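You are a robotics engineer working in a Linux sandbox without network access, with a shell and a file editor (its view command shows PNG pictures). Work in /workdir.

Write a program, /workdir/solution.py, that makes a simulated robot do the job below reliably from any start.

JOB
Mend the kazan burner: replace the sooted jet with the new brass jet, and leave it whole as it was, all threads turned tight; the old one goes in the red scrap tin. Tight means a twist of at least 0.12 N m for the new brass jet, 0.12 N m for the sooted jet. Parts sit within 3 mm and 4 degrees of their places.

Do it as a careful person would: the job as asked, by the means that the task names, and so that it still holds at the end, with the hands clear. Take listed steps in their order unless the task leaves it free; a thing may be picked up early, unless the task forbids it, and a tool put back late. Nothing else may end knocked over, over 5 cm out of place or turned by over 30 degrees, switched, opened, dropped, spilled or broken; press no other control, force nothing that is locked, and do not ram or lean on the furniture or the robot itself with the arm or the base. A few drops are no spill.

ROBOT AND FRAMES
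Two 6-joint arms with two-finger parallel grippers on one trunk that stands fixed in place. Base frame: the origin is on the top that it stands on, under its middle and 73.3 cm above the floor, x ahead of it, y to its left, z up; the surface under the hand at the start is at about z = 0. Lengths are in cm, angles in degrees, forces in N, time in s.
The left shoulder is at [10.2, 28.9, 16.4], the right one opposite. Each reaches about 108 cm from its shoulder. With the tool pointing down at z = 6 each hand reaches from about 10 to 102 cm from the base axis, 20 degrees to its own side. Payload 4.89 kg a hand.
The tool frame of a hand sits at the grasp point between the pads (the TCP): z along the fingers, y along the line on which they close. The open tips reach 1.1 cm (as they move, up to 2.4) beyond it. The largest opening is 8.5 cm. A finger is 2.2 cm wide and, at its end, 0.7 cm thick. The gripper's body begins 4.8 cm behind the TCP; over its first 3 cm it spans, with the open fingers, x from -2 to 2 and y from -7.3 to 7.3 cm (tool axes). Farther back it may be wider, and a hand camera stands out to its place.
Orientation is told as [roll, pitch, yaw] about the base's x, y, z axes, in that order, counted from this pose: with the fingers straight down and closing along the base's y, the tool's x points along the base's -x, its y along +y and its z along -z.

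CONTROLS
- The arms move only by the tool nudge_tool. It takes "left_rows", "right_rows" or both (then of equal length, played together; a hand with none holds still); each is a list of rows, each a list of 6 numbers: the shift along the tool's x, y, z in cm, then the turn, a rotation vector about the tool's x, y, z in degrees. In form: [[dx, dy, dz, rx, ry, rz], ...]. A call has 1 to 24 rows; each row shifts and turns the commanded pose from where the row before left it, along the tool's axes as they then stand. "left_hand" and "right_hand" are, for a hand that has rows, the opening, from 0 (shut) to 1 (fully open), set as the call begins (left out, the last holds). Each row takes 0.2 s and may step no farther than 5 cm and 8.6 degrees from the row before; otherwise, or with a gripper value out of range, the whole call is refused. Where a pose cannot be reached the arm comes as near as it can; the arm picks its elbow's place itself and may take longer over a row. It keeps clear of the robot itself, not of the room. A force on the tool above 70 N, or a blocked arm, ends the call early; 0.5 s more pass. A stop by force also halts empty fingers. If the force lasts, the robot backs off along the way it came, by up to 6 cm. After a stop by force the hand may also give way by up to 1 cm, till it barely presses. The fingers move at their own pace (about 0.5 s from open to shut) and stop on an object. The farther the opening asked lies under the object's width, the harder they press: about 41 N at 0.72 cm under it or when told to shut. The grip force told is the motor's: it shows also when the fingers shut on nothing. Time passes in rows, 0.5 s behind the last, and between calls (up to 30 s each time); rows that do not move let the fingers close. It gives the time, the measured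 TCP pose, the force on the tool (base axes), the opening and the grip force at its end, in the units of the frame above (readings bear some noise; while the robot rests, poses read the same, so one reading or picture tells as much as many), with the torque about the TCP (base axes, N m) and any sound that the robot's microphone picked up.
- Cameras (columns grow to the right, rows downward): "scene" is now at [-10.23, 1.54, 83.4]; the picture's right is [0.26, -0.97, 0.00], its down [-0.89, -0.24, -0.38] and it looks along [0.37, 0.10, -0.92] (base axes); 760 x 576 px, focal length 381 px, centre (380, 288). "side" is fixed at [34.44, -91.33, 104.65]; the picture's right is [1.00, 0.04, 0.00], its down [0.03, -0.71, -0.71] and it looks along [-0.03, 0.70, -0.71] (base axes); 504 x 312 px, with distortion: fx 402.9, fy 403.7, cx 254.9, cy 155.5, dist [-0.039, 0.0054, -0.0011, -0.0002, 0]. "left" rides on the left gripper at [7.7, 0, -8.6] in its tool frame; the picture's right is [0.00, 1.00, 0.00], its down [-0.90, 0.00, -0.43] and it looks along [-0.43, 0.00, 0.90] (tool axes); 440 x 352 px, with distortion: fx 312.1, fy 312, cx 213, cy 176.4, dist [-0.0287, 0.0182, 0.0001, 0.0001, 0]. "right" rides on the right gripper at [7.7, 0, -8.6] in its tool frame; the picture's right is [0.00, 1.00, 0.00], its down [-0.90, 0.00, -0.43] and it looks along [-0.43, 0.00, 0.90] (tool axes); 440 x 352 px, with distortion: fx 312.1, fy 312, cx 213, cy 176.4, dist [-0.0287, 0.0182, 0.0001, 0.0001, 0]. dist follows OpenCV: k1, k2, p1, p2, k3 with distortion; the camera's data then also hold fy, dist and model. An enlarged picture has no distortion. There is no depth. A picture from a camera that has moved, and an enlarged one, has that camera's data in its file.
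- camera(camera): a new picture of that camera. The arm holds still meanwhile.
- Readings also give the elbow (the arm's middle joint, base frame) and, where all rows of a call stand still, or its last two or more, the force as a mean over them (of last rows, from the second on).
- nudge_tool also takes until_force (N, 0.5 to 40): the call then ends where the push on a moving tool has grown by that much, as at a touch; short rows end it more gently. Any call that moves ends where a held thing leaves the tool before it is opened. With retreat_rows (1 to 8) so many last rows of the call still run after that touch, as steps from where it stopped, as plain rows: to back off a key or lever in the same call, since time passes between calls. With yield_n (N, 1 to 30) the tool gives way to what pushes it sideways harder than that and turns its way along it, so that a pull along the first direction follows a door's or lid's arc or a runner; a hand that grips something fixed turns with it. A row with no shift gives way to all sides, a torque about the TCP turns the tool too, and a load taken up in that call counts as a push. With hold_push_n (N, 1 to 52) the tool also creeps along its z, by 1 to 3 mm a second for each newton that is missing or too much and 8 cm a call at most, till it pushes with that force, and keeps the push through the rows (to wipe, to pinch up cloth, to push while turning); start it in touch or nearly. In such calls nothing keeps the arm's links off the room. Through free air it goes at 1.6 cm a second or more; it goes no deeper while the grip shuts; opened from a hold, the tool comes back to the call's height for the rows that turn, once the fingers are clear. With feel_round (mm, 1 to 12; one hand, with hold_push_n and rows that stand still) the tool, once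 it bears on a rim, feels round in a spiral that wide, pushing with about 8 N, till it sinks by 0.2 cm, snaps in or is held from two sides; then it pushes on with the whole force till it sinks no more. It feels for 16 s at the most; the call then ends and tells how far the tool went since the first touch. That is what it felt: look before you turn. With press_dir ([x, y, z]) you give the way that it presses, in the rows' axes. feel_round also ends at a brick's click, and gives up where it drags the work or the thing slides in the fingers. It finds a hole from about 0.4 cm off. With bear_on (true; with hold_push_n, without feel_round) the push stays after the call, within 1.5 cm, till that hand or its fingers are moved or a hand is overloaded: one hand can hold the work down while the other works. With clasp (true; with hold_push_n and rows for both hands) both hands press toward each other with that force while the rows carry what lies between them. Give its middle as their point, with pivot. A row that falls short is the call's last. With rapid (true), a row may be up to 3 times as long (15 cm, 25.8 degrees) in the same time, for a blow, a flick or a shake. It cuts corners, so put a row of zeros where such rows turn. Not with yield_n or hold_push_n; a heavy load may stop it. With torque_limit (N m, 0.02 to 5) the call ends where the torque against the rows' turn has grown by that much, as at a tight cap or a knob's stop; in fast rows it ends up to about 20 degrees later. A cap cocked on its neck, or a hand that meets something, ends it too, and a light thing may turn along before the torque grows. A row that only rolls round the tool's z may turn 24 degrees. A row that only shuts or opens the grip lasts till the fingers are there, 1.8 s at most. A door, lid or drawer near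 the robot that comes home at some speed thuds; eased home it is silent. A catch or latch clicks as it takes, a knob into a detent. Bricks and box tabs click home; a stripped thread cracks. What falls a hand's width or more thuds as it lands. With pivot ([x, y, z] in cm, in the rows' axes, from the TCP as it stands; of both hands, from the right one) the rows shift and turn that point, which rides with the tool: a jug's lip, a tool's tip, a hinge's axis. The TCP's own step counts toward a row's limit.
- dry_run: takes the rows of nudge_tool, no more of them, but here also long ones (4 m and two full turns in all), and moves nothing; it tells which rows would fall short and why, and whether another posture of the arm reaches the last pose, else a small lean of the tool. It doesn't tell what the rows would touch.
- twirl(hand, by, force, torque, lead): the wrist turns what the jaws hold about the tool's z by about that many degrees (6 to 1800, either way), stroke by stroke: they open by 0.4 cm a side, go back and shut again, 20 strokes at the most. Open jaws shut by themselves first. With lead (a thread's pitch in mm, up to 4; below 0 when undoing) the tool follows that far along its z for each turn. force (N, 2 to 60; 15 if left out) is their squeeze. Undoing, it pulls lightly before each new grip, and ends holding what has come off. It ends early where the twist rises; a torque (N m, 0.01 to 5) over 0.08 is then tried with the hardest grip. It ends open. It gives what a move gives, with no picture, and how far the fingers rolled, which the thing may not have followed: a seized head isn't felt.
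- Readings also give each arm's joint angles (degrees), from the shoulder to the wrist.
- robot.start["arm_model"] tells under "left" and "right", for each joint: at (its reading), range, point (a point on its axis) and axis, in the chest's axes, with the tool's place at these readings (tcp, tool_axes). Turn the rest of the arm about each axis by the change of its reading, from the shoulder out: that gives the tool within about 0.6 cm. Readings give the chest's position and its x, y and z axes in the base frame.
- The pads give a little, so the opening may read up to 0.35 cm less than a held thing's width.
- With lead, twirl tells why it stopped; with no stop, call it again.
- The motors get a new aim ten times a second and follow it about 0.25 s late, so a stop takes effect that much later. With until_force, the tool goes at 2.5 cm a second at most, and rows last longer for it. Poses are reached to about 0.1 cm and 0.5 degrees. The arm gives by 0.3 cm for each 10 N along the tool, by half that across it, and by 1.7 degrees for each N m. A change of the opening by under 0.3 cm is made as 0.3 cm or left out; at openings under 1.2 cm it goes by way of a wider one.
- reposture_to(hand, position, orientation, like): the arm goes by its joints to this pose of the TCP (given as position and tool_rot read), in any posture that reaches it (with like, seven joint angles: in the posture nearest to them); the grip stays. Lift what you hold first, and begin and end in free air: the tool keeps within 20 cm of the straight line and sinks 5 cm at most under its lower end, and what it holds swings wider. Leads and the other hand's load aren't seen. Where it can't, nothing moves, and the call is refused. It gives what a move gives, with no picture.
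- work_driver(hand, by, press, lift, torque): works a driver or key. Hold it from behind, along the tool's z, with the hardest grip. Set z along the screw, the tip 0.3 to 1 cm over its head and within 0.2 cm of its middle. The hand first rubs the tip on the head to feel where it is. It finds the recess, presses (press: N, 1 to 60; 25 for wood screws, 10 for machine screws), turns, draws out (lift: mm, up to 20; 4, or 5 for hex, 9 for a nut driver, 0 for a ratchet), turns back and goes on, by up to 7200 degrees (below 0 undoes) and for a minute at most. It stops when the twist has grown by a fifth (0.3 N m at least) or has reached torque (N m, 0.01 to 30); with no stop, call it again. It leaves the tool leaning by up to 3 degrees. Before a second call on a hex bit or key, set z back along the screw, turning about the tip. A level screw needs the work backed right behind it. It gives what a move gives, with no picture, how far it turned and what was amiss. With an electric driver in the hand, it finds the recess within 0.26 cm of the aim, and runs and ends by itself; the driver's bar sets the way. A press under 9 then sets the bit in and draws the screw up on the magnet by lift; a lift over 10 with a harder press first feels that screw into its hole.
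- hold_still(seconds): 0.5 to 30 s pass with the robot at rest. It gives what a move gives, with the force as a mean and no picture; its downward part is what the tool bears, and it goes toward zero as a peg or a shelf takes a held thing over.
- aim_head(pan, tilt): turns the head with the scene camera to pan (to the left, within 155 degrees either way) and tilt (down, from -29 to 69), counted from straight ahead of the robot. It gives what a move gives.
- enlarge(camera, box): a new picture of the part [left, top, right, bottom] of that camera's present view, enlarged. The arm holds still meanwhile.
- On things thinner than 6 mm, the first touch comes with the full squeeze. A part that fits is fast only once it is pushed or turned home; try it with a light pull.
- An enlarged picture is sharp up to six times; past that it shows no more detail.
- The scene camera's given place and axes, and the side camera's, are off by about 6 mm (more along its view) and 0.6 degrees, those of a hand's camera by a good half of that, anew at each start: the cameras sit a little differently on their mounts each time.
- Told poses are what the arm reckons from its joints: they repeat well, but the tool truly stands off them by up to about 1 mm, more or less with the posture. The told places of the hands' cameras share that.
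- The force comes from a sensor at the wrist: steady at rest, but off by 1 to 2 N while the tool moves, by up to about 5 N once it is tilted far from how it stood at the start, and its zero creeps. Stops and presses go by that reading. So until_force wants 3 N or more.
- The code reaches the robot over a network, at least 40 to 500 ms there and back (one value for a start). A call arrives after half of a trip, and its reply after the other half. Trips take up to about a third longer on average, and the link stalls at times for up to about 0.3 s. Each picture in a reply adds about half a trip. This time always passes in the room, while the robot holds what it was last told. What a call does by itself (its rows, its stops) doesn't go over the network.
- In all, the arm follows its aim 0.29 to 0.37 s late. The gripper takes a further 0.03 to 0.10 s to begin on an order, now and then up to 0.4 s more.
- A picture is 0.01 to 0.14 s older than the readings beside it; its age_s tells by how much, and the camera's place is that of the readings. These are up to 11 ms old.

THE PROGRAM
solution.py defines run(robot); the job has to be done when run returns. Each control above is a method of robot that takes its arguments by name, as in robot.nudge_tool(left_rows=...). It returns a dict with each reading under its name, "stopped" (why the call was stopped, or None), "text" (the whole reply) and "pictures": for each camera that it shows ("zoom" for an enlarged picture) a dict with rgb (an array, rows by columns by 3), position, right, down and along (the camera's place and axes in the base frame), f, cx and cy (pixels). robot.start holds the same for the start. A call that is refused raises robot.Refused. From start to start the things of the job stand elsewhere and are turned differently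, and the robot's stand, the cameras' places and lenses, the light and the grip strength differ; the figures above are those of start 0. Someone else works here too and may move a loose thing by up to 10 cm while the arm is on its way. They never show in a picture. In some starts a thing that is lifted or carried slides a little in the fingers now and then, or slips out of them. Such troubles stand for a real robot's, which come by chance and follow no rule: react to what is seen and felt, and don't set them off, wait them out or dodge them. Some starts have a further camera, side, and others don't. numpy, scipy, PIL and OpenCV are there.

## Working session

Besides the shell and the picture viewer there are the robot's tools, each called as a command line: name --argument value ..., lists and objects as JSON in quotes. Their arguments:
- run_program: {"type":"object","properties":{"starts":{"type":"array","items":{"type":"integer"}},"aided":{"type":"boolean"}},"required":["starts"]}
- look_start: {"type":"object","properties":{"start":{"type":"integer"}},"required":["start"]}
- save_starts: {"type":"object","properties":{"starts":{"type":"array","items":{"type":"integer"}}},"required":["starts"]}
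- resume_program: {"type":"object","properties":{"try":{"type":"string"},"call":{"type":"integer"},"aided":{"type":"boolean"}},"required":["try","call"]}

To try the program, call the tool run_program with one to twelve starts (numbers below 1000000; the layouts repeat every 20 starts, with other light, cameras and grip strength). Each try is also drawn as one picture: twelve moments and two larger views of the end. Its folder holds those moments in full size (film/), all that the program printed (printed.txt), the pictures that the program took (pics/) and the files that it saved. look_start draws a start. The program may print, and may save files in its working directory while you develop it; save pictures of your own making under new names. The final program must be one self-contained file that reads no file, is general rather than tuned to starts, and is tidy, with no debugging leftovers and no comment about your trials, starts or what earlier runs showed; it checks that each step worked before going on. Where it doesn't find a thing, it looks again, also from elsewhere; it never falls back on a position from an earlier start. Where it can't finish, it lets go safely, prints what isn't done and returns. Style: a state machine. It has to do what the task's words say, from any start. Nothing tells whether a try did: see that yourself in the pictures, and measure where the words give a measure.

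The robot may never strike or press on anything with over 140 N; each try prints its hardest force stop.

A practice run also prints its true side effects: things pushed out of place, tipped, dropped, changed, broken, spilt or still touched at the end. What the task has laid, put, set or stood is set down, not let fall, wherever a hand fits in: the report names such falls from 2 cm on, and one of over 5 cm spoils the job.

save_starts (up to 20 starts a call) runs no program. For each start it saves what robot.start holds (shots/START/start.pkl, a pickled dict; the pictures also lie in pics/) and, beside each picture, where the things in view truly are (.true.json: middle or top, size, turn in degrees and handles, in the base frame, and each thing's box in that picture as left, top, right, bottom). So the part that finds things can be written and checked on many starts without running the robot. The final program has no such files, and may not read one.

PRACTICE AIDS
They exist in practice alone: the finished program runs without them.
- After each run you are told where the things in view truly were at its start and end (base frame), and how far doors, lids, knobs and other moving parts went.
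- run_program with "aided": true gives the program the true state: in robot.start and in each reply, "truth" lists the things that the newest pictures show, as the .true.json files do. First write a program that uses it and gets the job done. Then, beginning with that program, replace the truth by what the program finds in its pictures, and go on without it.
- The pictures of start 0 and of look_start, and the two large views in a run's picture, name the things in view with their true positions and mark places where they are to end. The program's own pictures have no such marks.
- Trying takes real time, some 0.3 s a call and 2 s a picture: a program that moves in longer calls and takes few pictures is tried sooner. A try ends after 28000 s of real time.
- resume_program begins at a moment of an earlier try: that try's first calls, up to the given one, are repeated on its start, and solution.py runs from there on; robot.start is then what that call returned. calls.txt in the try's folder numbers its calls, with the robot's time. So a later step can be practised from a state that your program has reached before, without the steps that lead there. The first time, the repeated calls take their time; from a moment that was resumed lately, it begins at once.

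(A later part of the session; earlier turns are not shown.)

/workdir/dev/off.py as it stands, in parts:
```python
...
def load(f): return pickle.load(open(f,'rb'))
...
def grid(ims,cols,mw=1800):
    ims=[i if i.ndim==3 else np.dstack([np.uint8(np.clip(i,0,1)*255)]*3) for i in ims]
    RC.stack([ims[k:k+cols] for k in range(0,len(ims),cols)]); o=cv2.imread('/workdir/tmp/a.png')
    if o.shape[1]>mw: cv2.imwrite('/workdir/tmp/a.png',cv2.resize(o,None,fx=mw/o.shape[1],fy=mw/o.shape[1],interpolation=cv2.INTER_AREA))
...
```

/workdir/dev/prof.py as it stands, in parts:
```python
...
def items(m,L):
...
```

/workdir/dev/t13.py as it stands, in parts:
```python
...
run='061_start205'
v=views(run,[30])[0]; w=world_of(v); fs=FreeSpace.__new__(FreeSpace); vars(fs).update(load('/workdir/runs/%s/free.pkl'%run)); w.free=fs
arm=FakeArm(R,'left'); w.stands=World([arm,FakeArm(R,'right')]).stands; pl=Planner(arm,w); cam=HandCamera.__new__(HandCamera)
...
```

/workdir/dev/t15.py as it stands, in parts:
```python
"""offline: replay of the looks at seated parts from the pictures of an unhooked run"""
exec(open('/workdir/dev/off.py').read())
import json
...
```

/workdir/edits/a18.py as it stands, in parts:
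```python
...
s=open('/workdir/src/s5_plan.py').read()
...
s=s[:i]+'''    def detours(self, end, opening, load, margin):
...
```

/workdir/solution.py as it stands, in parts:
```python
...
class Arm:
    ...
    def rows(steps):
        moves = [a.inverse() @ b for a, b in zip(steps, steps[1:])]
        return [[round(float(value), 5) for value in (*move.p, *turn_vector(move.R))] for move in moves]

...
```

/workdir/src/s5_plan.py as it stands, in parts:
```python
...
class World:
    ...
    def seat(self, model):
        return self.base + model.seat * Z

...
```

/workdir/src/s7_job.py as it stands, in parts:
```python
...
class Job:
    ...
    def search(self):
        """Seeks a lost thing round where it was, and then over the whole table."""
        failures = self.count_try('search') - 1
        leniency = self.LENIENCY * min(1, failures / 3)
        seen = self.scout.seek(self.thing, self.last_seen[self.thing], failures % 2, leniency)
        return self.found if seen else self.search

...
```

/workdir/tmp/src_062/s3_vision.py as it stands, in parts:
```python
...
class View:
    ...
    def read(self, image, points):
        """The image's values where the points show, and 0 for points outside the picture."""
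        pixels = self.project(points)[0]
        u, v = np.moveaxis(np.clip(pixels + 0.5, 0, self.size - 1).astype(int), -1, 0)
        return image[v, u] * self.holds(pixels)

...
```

View /workdir/runs/064_start300/film.png

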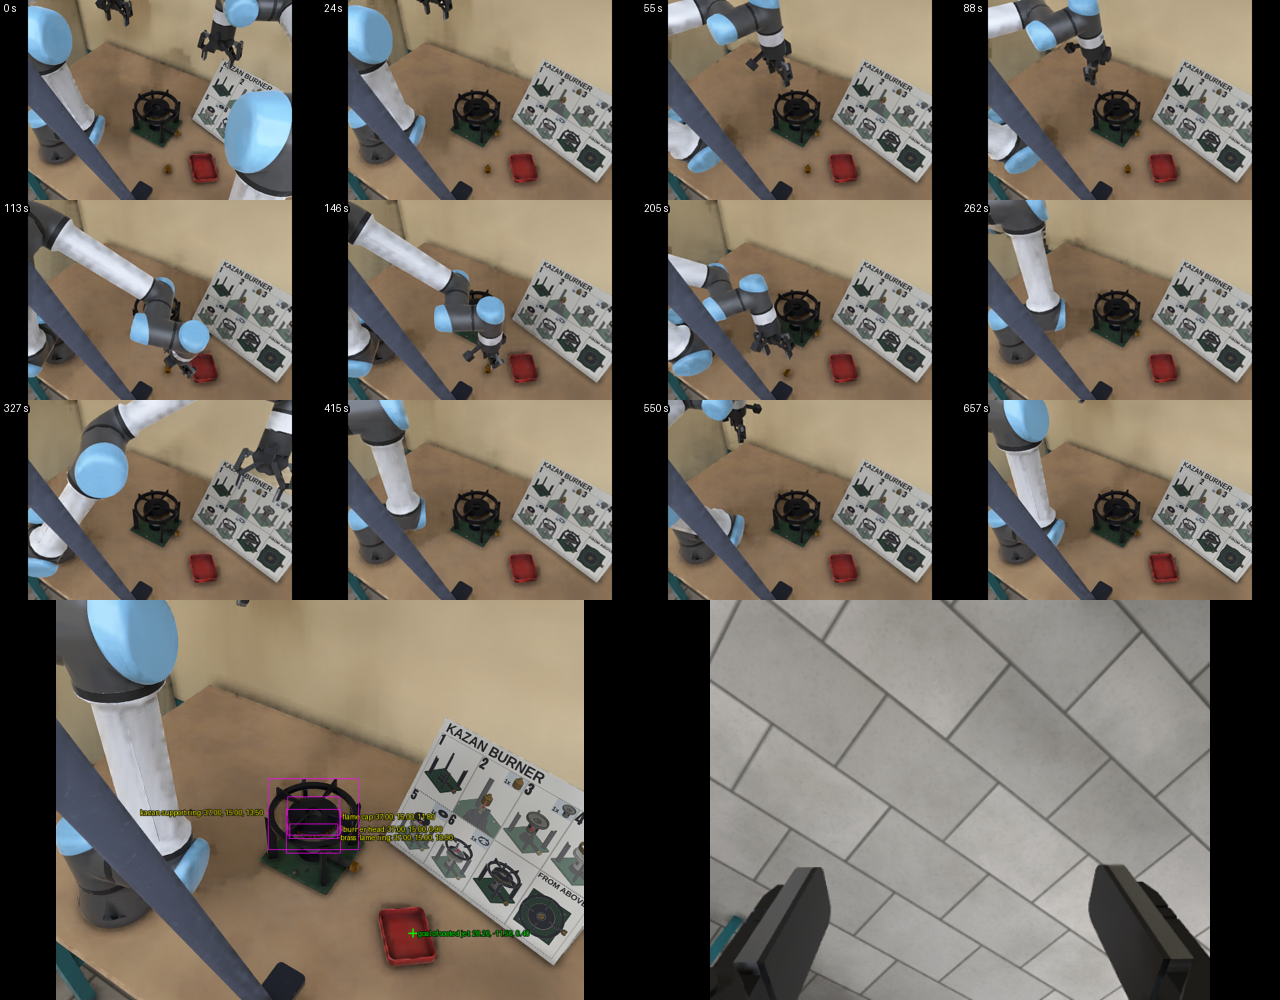

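```bash
cd /workdir; sed -n 22,27p runs/064_start300/log.txt | sed 's/  */ /g' | cut -c1-150; sed -n 66,90p runs/064_start304/log.txt | sed 's/  */ /g' | cut -c1-150; echo;  sed -n 74,86p runs/064_start310/log.txt | sed 's/  */ /g' | cut -c1-150
cat > dev/t17.py <<'EOF'
"""offline: where seated parts truly end, along and across the direction from their middle to the hand"""
import glob,re,numpy as np
from collections import defaultdict
R=defaultdict(list); F=lambda s:np.array(s.split(),float)
for d in sorted(glob.glob('/workdir/runs/0[456]*')):
    run=d.split('/')[-1]
    if run[:3]<'047': continue
    try: L=open(d+'/log.txt').read().split('\n')
    except: continue
    pend=None; seen={}
    for l in L:
        m=re.search(r'plan +(.*?) +its seat.*pick \((.*?)\).*place \((.*?)\)',l)
        if m: pend=[m[1],F(m[2]),F(m[3]),None]
        if 'stop lost' in l or ' divert' in l: pend=None
        m=re.search(r'stop touched \((.*?)\)',l)
        if m and pend: pend[3]=F(m[1])
        m=re.search(r'seen v\S+ (.*?) True \((.*?)\) .*err \((.*?)\)',l)
        if m and pend and pend[0]==m[1] and pend[3] is not None and m[1]!='new brass jet':
            p=F(m[2]); true=p-F(m[3]); u=(pend[3]-pend[2])[:2]; r=np.linalg.norm(u); u/=r; w=np.array([-u[1],u[0]]); o=(true-pend[2])[:2]; s=(p-pend[2])[:2]
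            if np.linalg.norm(o)<.6 and r>2: R[m[1]].append((o@u,o@w,s@u,s@w,r,np.degrees(np.arctan2(u[1],u[0]))))
            pend=None
for k,a in R.items():
    a=np.array(a); print(k,len(a),'true along/across, seen along/across, r'); print('  mean',a.mean(0).round(3),'\n  sd  ',a.std(0).round(3))
a=np.array(R['flame cap']); 
for lo in range(-180,180,45):
    b=a[(a[:,5]>=lo)&(a[:,5]<lo+45)]
    if len(b): print(lo,len(b),b.mean(0).round(2))
EOF
python3 dev/t17.py
```

```text
 264 plan new brass jet the table cpu0.5 lean 45 pick (37.17 62.44 2.66) l45.0 s0 place (34.00 66.00 0.00) t0.0 y90 
 281 grasp new brass jet the table cpu0.1 w 2.34 z 2.63
 stop lost (35.80 63.36 4.99) l32.2 s38 w 0.0 F [ 0.3 -0.2 -0.7] Tz -0.01 
 285 carry new brass jet the table cpu0.2 w 0.00 z 4.99
 287 dropped new brass jet the table cpu0.0 
 287 locate new brass jet the table cpu0.0 
 659 plan new brass jet its seat cpu1.1 lean 0 pick (34.09 -15.92 2.78) l0.0 s-14 place (36.96 4.96 4.60) t0.0 y90 
 677 grasp new brass jet its seat cpu0.1 w 2.41 z 2.77
 686 carry new brass jet its seat cpu2.4 w 2.41 z 10.24
 stop touched (37.00 4.96 8.17) l0.4 s-15 w 2.41 F [-0.1 0.4 -1.8] Tz 0.0 
 stop None (37.00 4.97 7.70) l0.9 s-12 w 2.37 F [9.1 4. 4.9] Tz -0.01 
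 707 set_down new brass jet its seat cpu0.0 
 short (36.78 5.04 8.37) l0.4 s-12 want (37.00 4.97 9.70) l0.9 s-12 [ 34.3 9.1 0. 122. 131.1 90.4 22.3]
 710 divert new brass jet the table cpu0.0 
 710 plan new brass jet the table cpu0.6 lean 0 pick (36.78 5.04 8.37) l0.4 s-12 place (34.00 -16.00 0.00) t0.0 y93 
 stop lost (36.70 4.66 11.31) l0.4 s-12 w 0.0 F [ 0.8 0.8 -1. ] Tz -0.02 
 716 carry new brass jet the table cpu2.6 w 0.00 z 11.31
 718 dropped new brass jet the table cpu0.0 
 718 locate new brass jet the table cpu0.0 
 seen v36-37 new brass jet True (37.09 4.96 4.89) t1.0 y-76 ag 0.72 su 0.56 err (0.17 -0.04 -0.40) true t0 y-117.0 rival t171 su 0.52
 751 search new brass jet the table cpu7.7 
 seen v38-39 scrap tin True (20.41 -7.96 0.00) t0.0 y94 ag 0.61 su 0.60 err (0.01 -0.07 -0.05) true t0 y-86.0 
 766 locate scrap tin the table cpu1.5 
 twirl {'by': 1500, 'lead': 1.25, 'force': 20, 'torque': 0.25} -> the twist at the wrist rose to the torque asked fo 1026.0 (36.93 5.02 7.18) l0.1 s-1
 stop twisted (36.93 5.02 7.19) l0.1 s-121 w 2.33 F [ 0.5 0.6 -0.6] Tz -0.03 stopped in row 4 (left hand): the torque grew by the amount 
 855 tighten new brass jet tighten cpu0.3 
 seen v40-41 new brass jet True (37.01 4.83 4.48) t1.2 y-90 ag 0.78 su 0.59 err (0.02 -0.09 -0.00) true t0 y-108.0 rival t30 su 0.53
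 866 locate new brass jet tighten cpu2.6 
 seen v42-43 burner head True (48.16 30.05 -0.06) t1.3 y-90 ag 0.66 su 0.62 err (0.01 -0.14 -0.00) true t0 y-91.0 rival t65 su 0.31
 880 locate burner head its seat cpu3.2 
 ports v44-45 assumed -90.1 read -91.1 true -91.0

 664 grasp new brass jet its seat cpu0.3 w 2.36 z 2.88
 680 carry new brass jet its seat cpu4.7 w 2.36 z 10.33
 stop touched (32.03 9.98 7.89) l0.3 s-5 w 2.36 F [ 0.3 -1. -0.2] Tz 0.06 
 stop None (32.07 10.02 7.67) l0.9 s-5 w 2.32 F [ -2.8 -13.1 8.9] Tz 0.04 
 701 set_down new brass jet its seat cpu0.0 
 short (31.94 10.03 8.40) l1.2 s-5 want (32.07 10.02 9.67) l0.9 s-5 [ 31.4 -0.2 0. 132.1 131.3 89.1 26.1]
 703 divert new brass jet the table cpu0.0 
 703 plan new brass jet the table cpu0.5 lean 0 pick (31.94 10.03 8.40) l1.2 s-5 place (48.00 22.00 0.00) t0.0 y40 
 stop lost (32.53 10.35 11.33) l0.8 s-5 w 0.0 F [-0.3 0. -1. ] Tz 0.01 
 707 carry new brass jet the table cpu2.0 w 0.00 z 11.33
 709 dropped new brass jet the table cpu0.0 
 709 locate new brass jet the table cpu0.0 
 seen v41-42 new brass jet True (32.27 10.10 4.99) t6.4 y40 ag 0.71 su 0.53 err (0.12 0.02 -0.01) true t0 y-169.0 rival t174 su 0.47
burner head 86 true along/across, seen along/across, r
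  mean [ 2.1000e-02 -8.4000e-02  2.0000e-02 -8.1000e-02  3.5980e+00  6.4814e+01] 
  sd   [6.1000e-02 1.0800e-01 4.9000e-02 9.8000e-02 4.0000e-02 6.3647e+01]
flame ring 78 true along/across, seen along/across, r
  mean [ 1.700e-02 -2.600e-02  4.000e-03 -3.600e-02  4.595e+00 -1.942e+00] 
  sd   [5.8000e-02 7.4000e-02 5.5000e-02 7.0000e-02 3.5000e-02 9.5714e+01]
flame cap 81 true along/across, seen along/across, r
  mean [ 1.0300e-01 -8.0000e-03  1.0600e-01 -0.0000e+00  3.3890e+00 -2.3764e+01] 
  sd   [6.8000e-02 5.4000e-02 6.5000e-02 6.0000e-02 3.2000e-02 8.7755e+01]
support ring 77 true along/across, seen along/across, r
  mean [ 6.3000e-02 -8.0000e-03  5.3000e-02 -1.2000e-02  6.3650e+00 -4.2062e+01] 
  sd   [5.5000e-02 5.9000e-02 4.2000e-02 4.8000e-02 3.4000e-02 9.3484e+01]
-180 4 [ 8.0000e-02  2.0000e-02  9.0000e-02  6.0000e-02  3.3700e+00 -1.6457e+02]
-135 18 [ 1.1000e-01  0.0000e+00  1.0000e-01  1.0000e-02  3.3800e+00 -1.0168e+02]
-90 24 [ 1.300e-01 -1.000e-02  1.100e-01  2.000e-02  3.400e+00 -8.098e+01]
-45 3 [  0.12   0.04   0.11   0.03   3.39 -15.04]
0 2 [ 0.04 -0.11  0.09 -0.11  3.37 14.44]
45 24 [ 9.000e-02 -2.000e-02  1.200e-01 -3.000e-02  3.390e+00  8.134e+01]
90 6 [ 9.000e-02  2.000e-02  4.000e-02 -2.000e-02  3.370e+00  9.518e+01]
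```

```bash
cd /workdir; cat > dev/t18.py <<'EOF'
"""offline: map of the bare table of each layout, with the jet's places and routes"""
exec(open('/workdir/dev/off.py').read())
import re
lay={}
for f in sorted(glob.glob('/workdir/runs/0[56]*/free.pkl')):
    run=f.split('/')[-2]
    if run[:3] in('055','057','064'): lay[int(run.split('start')[1])%20]=run
ims=[]
for k in sorted(lay):
    run=lay[k]; fl=load('/workdir/runs/%s/free.pkl'%run)['floor']; s=3
    im=cv2.resize(np.dstack([(fl>0)*200]*3).astype('u1')[::-1,::-1][10:,10:-15],None,fx=s,fy=s,interpolation=0)
    P=lambda x,y:(int((89.5-y)*s),int((89.5-x)*s))
    for l in open('/workdir/runs/%s/log.txt'%run):
        m=re.search(r'plan +(.*?) +(the table|its seat).*pick \((.*?)\).*place \((.*?)\)',l)
        if m:
            a,b=[np.array(x.split(),float)[:2] for x in(m[3],m[4])]
            if m[1]=='new brass jet': cv2.line(im,P(*a),P(*b),(0,0,255),1); cv2.circle(im,P(*b),4,(0,0,255),-1)
            elif m[2]=='the table': cv2.circle(im,P(*b),int(s*(9 if 'supp' in m[1] else 5.3)),(255,0,0),1)
    for y in(42,-42): cv2.circle(im,P(6,y),int(7.7*s),(0,120,0),1)
    cv2.putText(im,str(k),(4,20),0,.7,(0,255,255),2); ims.append(im)
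cv2.imwrite('/workdir/tmp/a.png',np.vstack([np.hstack(ims[k:k+4]) for k in range(0,20,4)]))
EOF
python3 dev/t18.py
```

```text
(no output)
```

View /workdir/tmp/a.png

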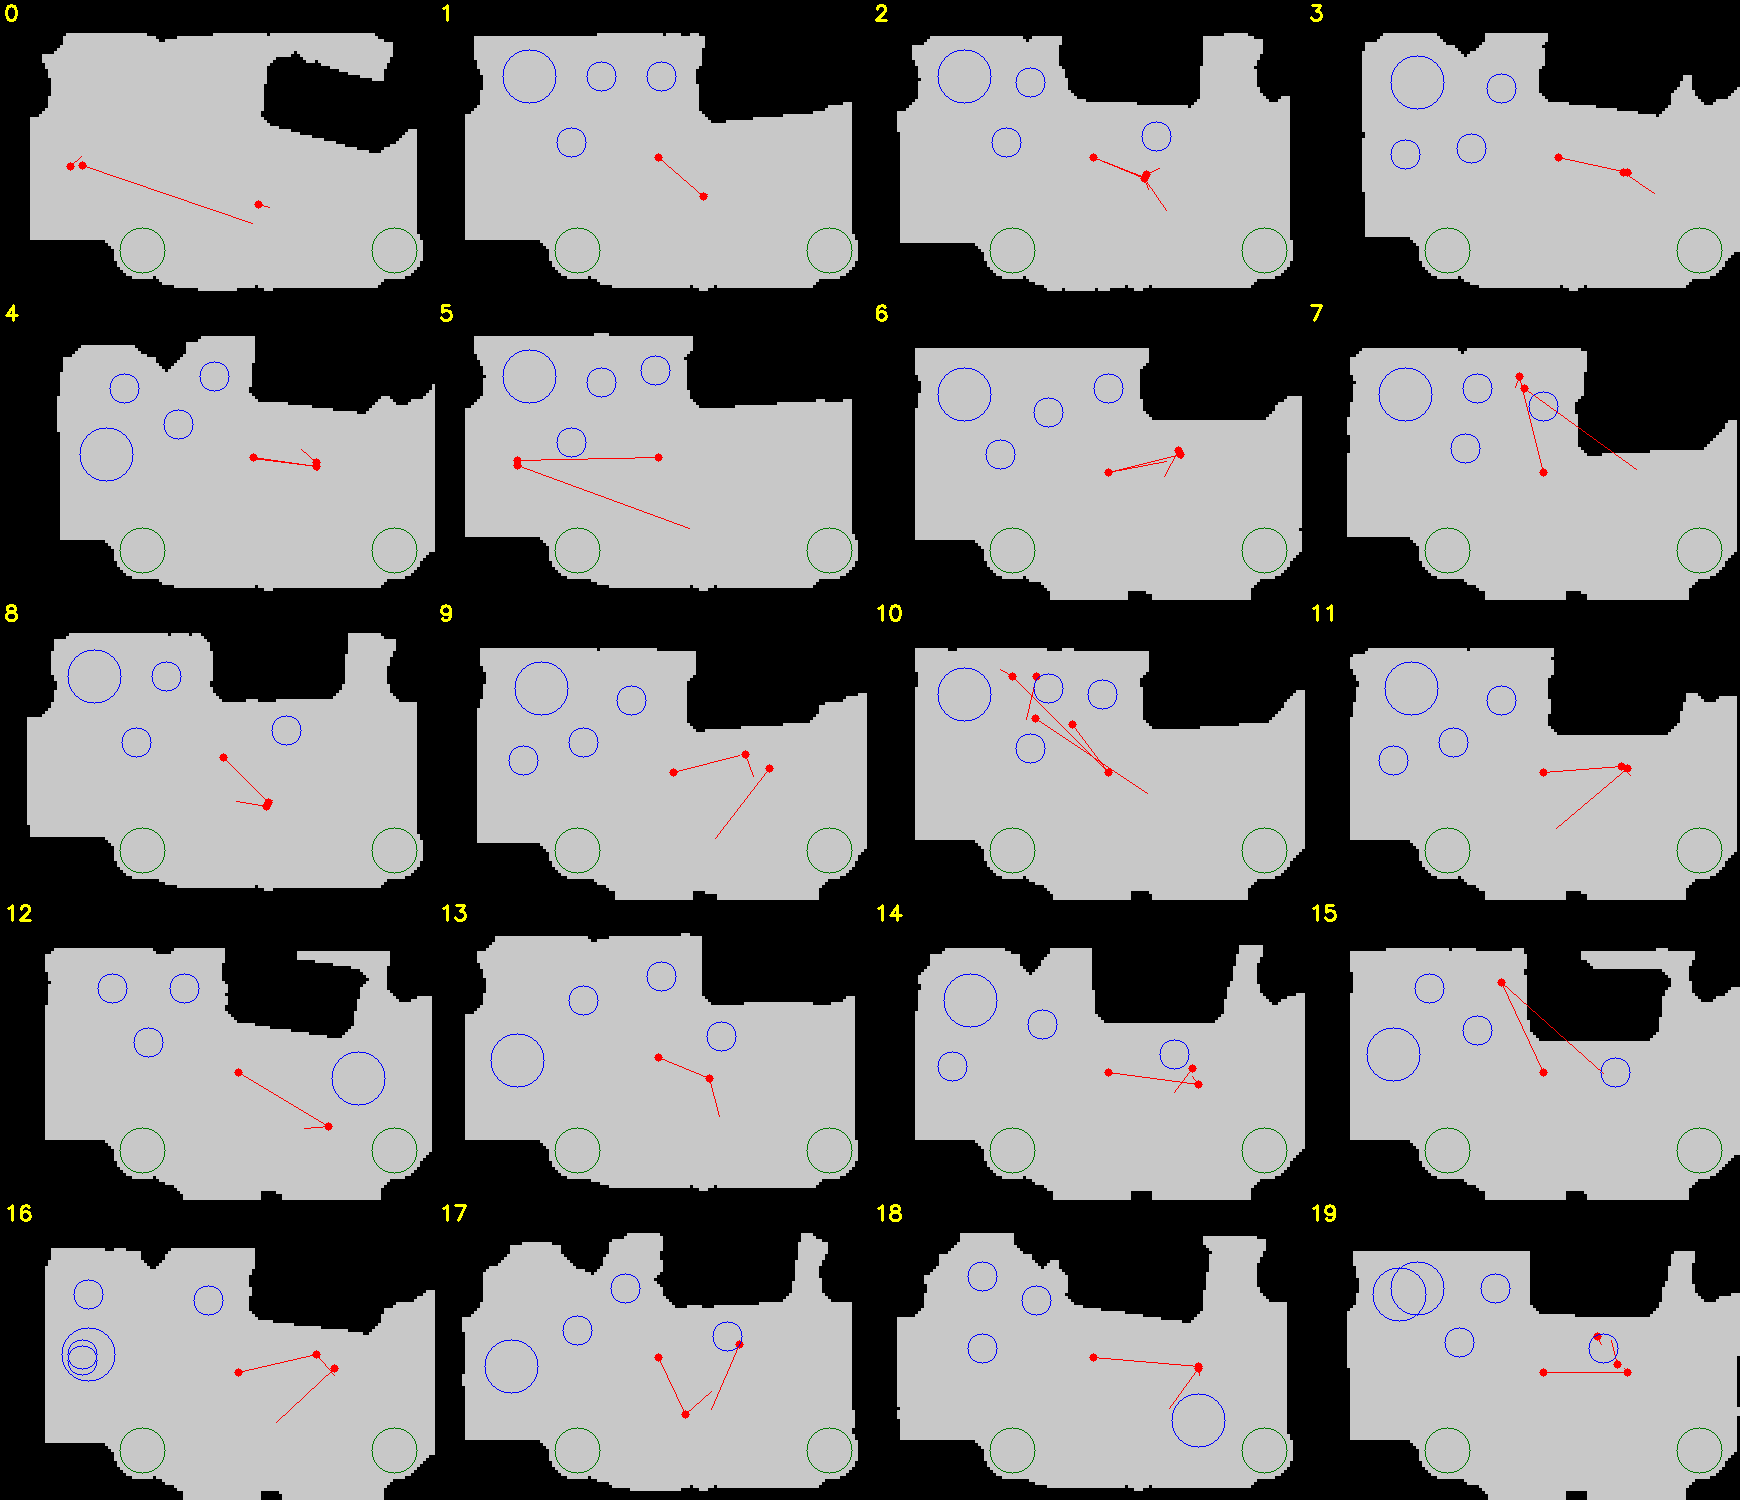

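```bash
cd /workdir; cat > dev/t19.py <<'EOF'
"""offline: how far things went after they left the fingers"""
import glob,re,numpy as np
F=lambda s:np.array(s.split(),float); rows=[]
for d in sorted(glob.glob('/workdir/runs/0[3456]*')):
    run=d.split('/')[-1]
    try: L=open(d+'/log.txt').read().split('\n')
    except: continue
    if 'DROP' in open(d+'/solution.py').read(): continue
    for i,l in enumerate(L):
        m=re.search(r'stop lost \((.*?)\) l(\S+)',l)
        if not m: continue
        name=next((re.search(r'dropped +(.*?)  ',x+'  ') for x in L[i:i+4] if ' dropped ' in x),None)
        if not name or 'jet' not in name[1]: continue
        nm='new brass jet' if 'new' in name[1] else 'sooted jet'
        s=next((re.search(r'True \((.*?)\)',x) for x in L[i:] if re.search(r'seen \S+ %s True'%nm,x)),None)
        p=F(m[1]); rows.append((p[2],float(m[2]),np.linalg.norm((F(s[1])-p)[:2]) if s else 99,run,nm[:3],p[:2].round(),F(s[1])[:2].round() if s else None))
for r in sorted(rows,key=lambda r:r[0]): print('z %.1f lean %2.0f went %4.1f'%r[:3],*r[3:])
EOF
python3 dev/t19.py; grep -h -A1 "stop touched" runs/0[456]*/log.txt | grep -E "stop (sank|None)" | awk '{print $2}' | sort | uniq -c;  grep -h -B1 -A3 "stop None" runs/0[456]*/log.txt | sed 's/  */ /g' | cut -c1-110 | head -60; sed -n '/^def grips/,/^def edge/p' src/s2_models.py
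```

```text
z 3.9 lean  0 went  4.9 037_start16 new [48. 37.] [48. 33.]
z 4.3 lean 42 went  3.2 037_start11 new [47. 39.] [50. 37.]
z 4.5 lean 44 went  2.8 057_start126 new [ 40. -18.] [ 43. -17.]
z 4.6 lean 20 went  8.8 042_start17 new [43. 37.] [34. 37.]
z 4.6 lean 43 went  3.5 055_start119 new [42. -9.] [ 42. -13.]
z 4.7 lean  0 went  4.6 054_start109 new [39. 52.] [40. 57.]
z 4.7 lean 34 went  5.5 037_start17 new [52. 43.] [54. 48.]
z 4.8 lean  0 went  2.4 054_start103 new [ 34. -20.] [ 32. -21.]
z 4.8 lean 21 went  3.1 039_start17 new [21.  3.] [19.  0.]
z 4.9 lean  0 went  8.9 057_start126 new [ 38. -14.] [ 41. -22.]
z 5.0 lean 32 went 99.0 064_start300 new [36. 63.] None
z 5.1 lean  0 went  4.1 064_start306 new [33. -7.] [36. -9.]
z 5.2 lean 25 went 15.7 064_start310 new [55. 36.] [68. 44.]
z 6.1 lean 20 went  6.6 039_start17 new [21.  1.] [17. -5.]
z 6.6 lean  0 went 11.5 036_start2 soo [33. -7.] [22. -6.]
z 6.6 lean  0 went  3.3 055_start110 new [43. 38.] [46. 40.]
z 6.9 lean  0 went  3.5 037_start3 new [ 23. -18.] [ 20. -20.]
z 7.2 lean  0 went  1.0 064_start302 new [31. -1.] [30. -2.]
z 10.3 lean  0 went 32.1 064_start302 new [37. 15.] [ 17. -10.]
z 10.8 lean  0 went 12.8 064_start302 new [34.  5.] [34. -8.]
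z 10.9 lean  1 went  3.8 042_start1 soo [37.  7.] [40. 10.]
z 10.9 lean  1 went 15.4 039_start1 soo [37.  8.] [50. -1.]
z 11.3 lean  0 went  0.5 064_start304 new [37.  5.] [37.  5.]
z 11.3 lean  1 went  0.4 064_start310 new [33. 10.] [32. 10.]
z 14.2 lean  0 went 25.8 037_start16 soo [30.  1.] [55.  4.]
z 15.8 lean 20 went 99.0 054_start110 new [25. -3.] None
z 18.0 lean  0 went 11.6 042_start7 soo [24.  4.] [19. 15.]
z 19.8 lean 14 went 20.2 045_start11 new [21.  8.] [ 25. -11.]
      5 None
     90 sank
 stop touched (36.96 18.48 10.85) l0.9 s0 w 3.89 F [ 0.4 -3.2 -2.8] Tz 0.01 
 stop None (37.43 18.45 10.82) l1.7 s-3 w 3.89 F [-11. 4.2 7.1] Tz -0.27 
 765 set_down burner head its seat cpu0.0 
 seen v41-42 burner head True (37.08 15.08 2.99) t1.2 y-90 ag 0.89 su 0.74 err (-0.07 -0.00 0.00) true t0 y-97
 773 locate burner head its seat cpu3.5 
--
 stop touched (32.07 10.00 7.74) l0.1 s-0 w 2.32 F [-0.1 -0.4 1.1] Tz 0.06 
 stop None (32.02 9.93 7.75) l1.0 s-1 w 2.32 F [3.9 6.5 3.6] Tz 0.05 
 966 set_down new brass jet its seat cpu0.0 
 967 divert new brass jet the table cpu0.0 
 967 plan new brass jet the table cpu0.6 lean 0 pick (31.95 9.73 9.59) l1.0 s-1 place (56.00 24.00 0.00) t0.0 
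--
 stop touched (37.00 18.48 10.82) l0.9 s-0 w 3.87 F [-0.3 -2.7 -1.6] Tz 0.01 
 stop None (37.15 18.61 10.61) l1.1 s-3 w 3.85 F [-0.8 -1.5 3.8] Tz -0.09 
 890 set_down burner head its seat cpu0.0 
 seen v48-49 burner head True (37.06 15.10 2.97) t1.2 y-90 ag 0.92 su 0.75 err (-0.09 0.03 -0.00) true t0 y-90
 898 locate burner head its seat cpu5.2 
--
 stop touched (37.00 4.96 8.17) l0.4 s-15 w 2.41 F [-0.1 0.4 -1.8] Tz 0.0 
 stop None (37.00 4.97 7.70) l0.9 s-12 w 2.37 F [9.1 4. 4.9] Tz -0.01 
 707 set_down new brass jet its seat cpu0.0 
 short (36.78 5.04 8.37) l0.4 s-12 want (37.00 4.97 9.70) l0.9 s-12 [ 34.3 9.1 0. 122. 131.1 90.4 22.3]
 710 divert new brass jet the table cpu0.0 
--
 stop touched (32.03 9.98 7.89) l0.3 s-5 w 2.36 F [ 0.3 -1. -0.2] Tz 0.06 
 stop None (32.07 10.02 7.67) l0.9 s-5 w 2.32 F [ -2.8 -13.1 8.9] Tz 0.04 
 701 set_down new brass jet its seat cpu0.0 
 short (31.94 10.03 8.40) l1.2 s-5 want (32.07 10.02 9.67) l0.9 s-5 [ 31.4 -0.2 0. 132.1 131.3 89.1 26.1]
 703 divert new brass jet the table cpu0.0 
def grips(radius, height, depth, width, slack, leans=(0,), pitch=15, roll=0, aside=0.0, cost=0):
    """Grips all round a thing that close along a radius, or rolled from there.

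    The fingertips pass the point at this radius and height by the depth. A leaning hand may be set
    aside, so that the point lies nearer to the leading corner of the pads.
    """
    found = []
    for angle, lean, flip in itertools.product(range(0, 360, pitch), leans, (0, 180)):
        axes = turn((angle - 90) * Z) @ turn(lean * Y) @ DOWN @ turn((flip + roll) * Z)
        point = radius * heading(angle) + height * Z + (depth - tip_reach(width)) * axes[:, 2]
        point -= aside * np.sign(round(axes[2, 0] * axes[2, 2], 3)) * axes[:, 0]
        if radius or angle < 180 or lean % 180:
            found.append(Grip(Pose(point, axes), round(width + slack, 1), width, depth, abs(lean), cost))
    return found


def edge_grips(radius, height, width, pitch=15, cost=5):
```

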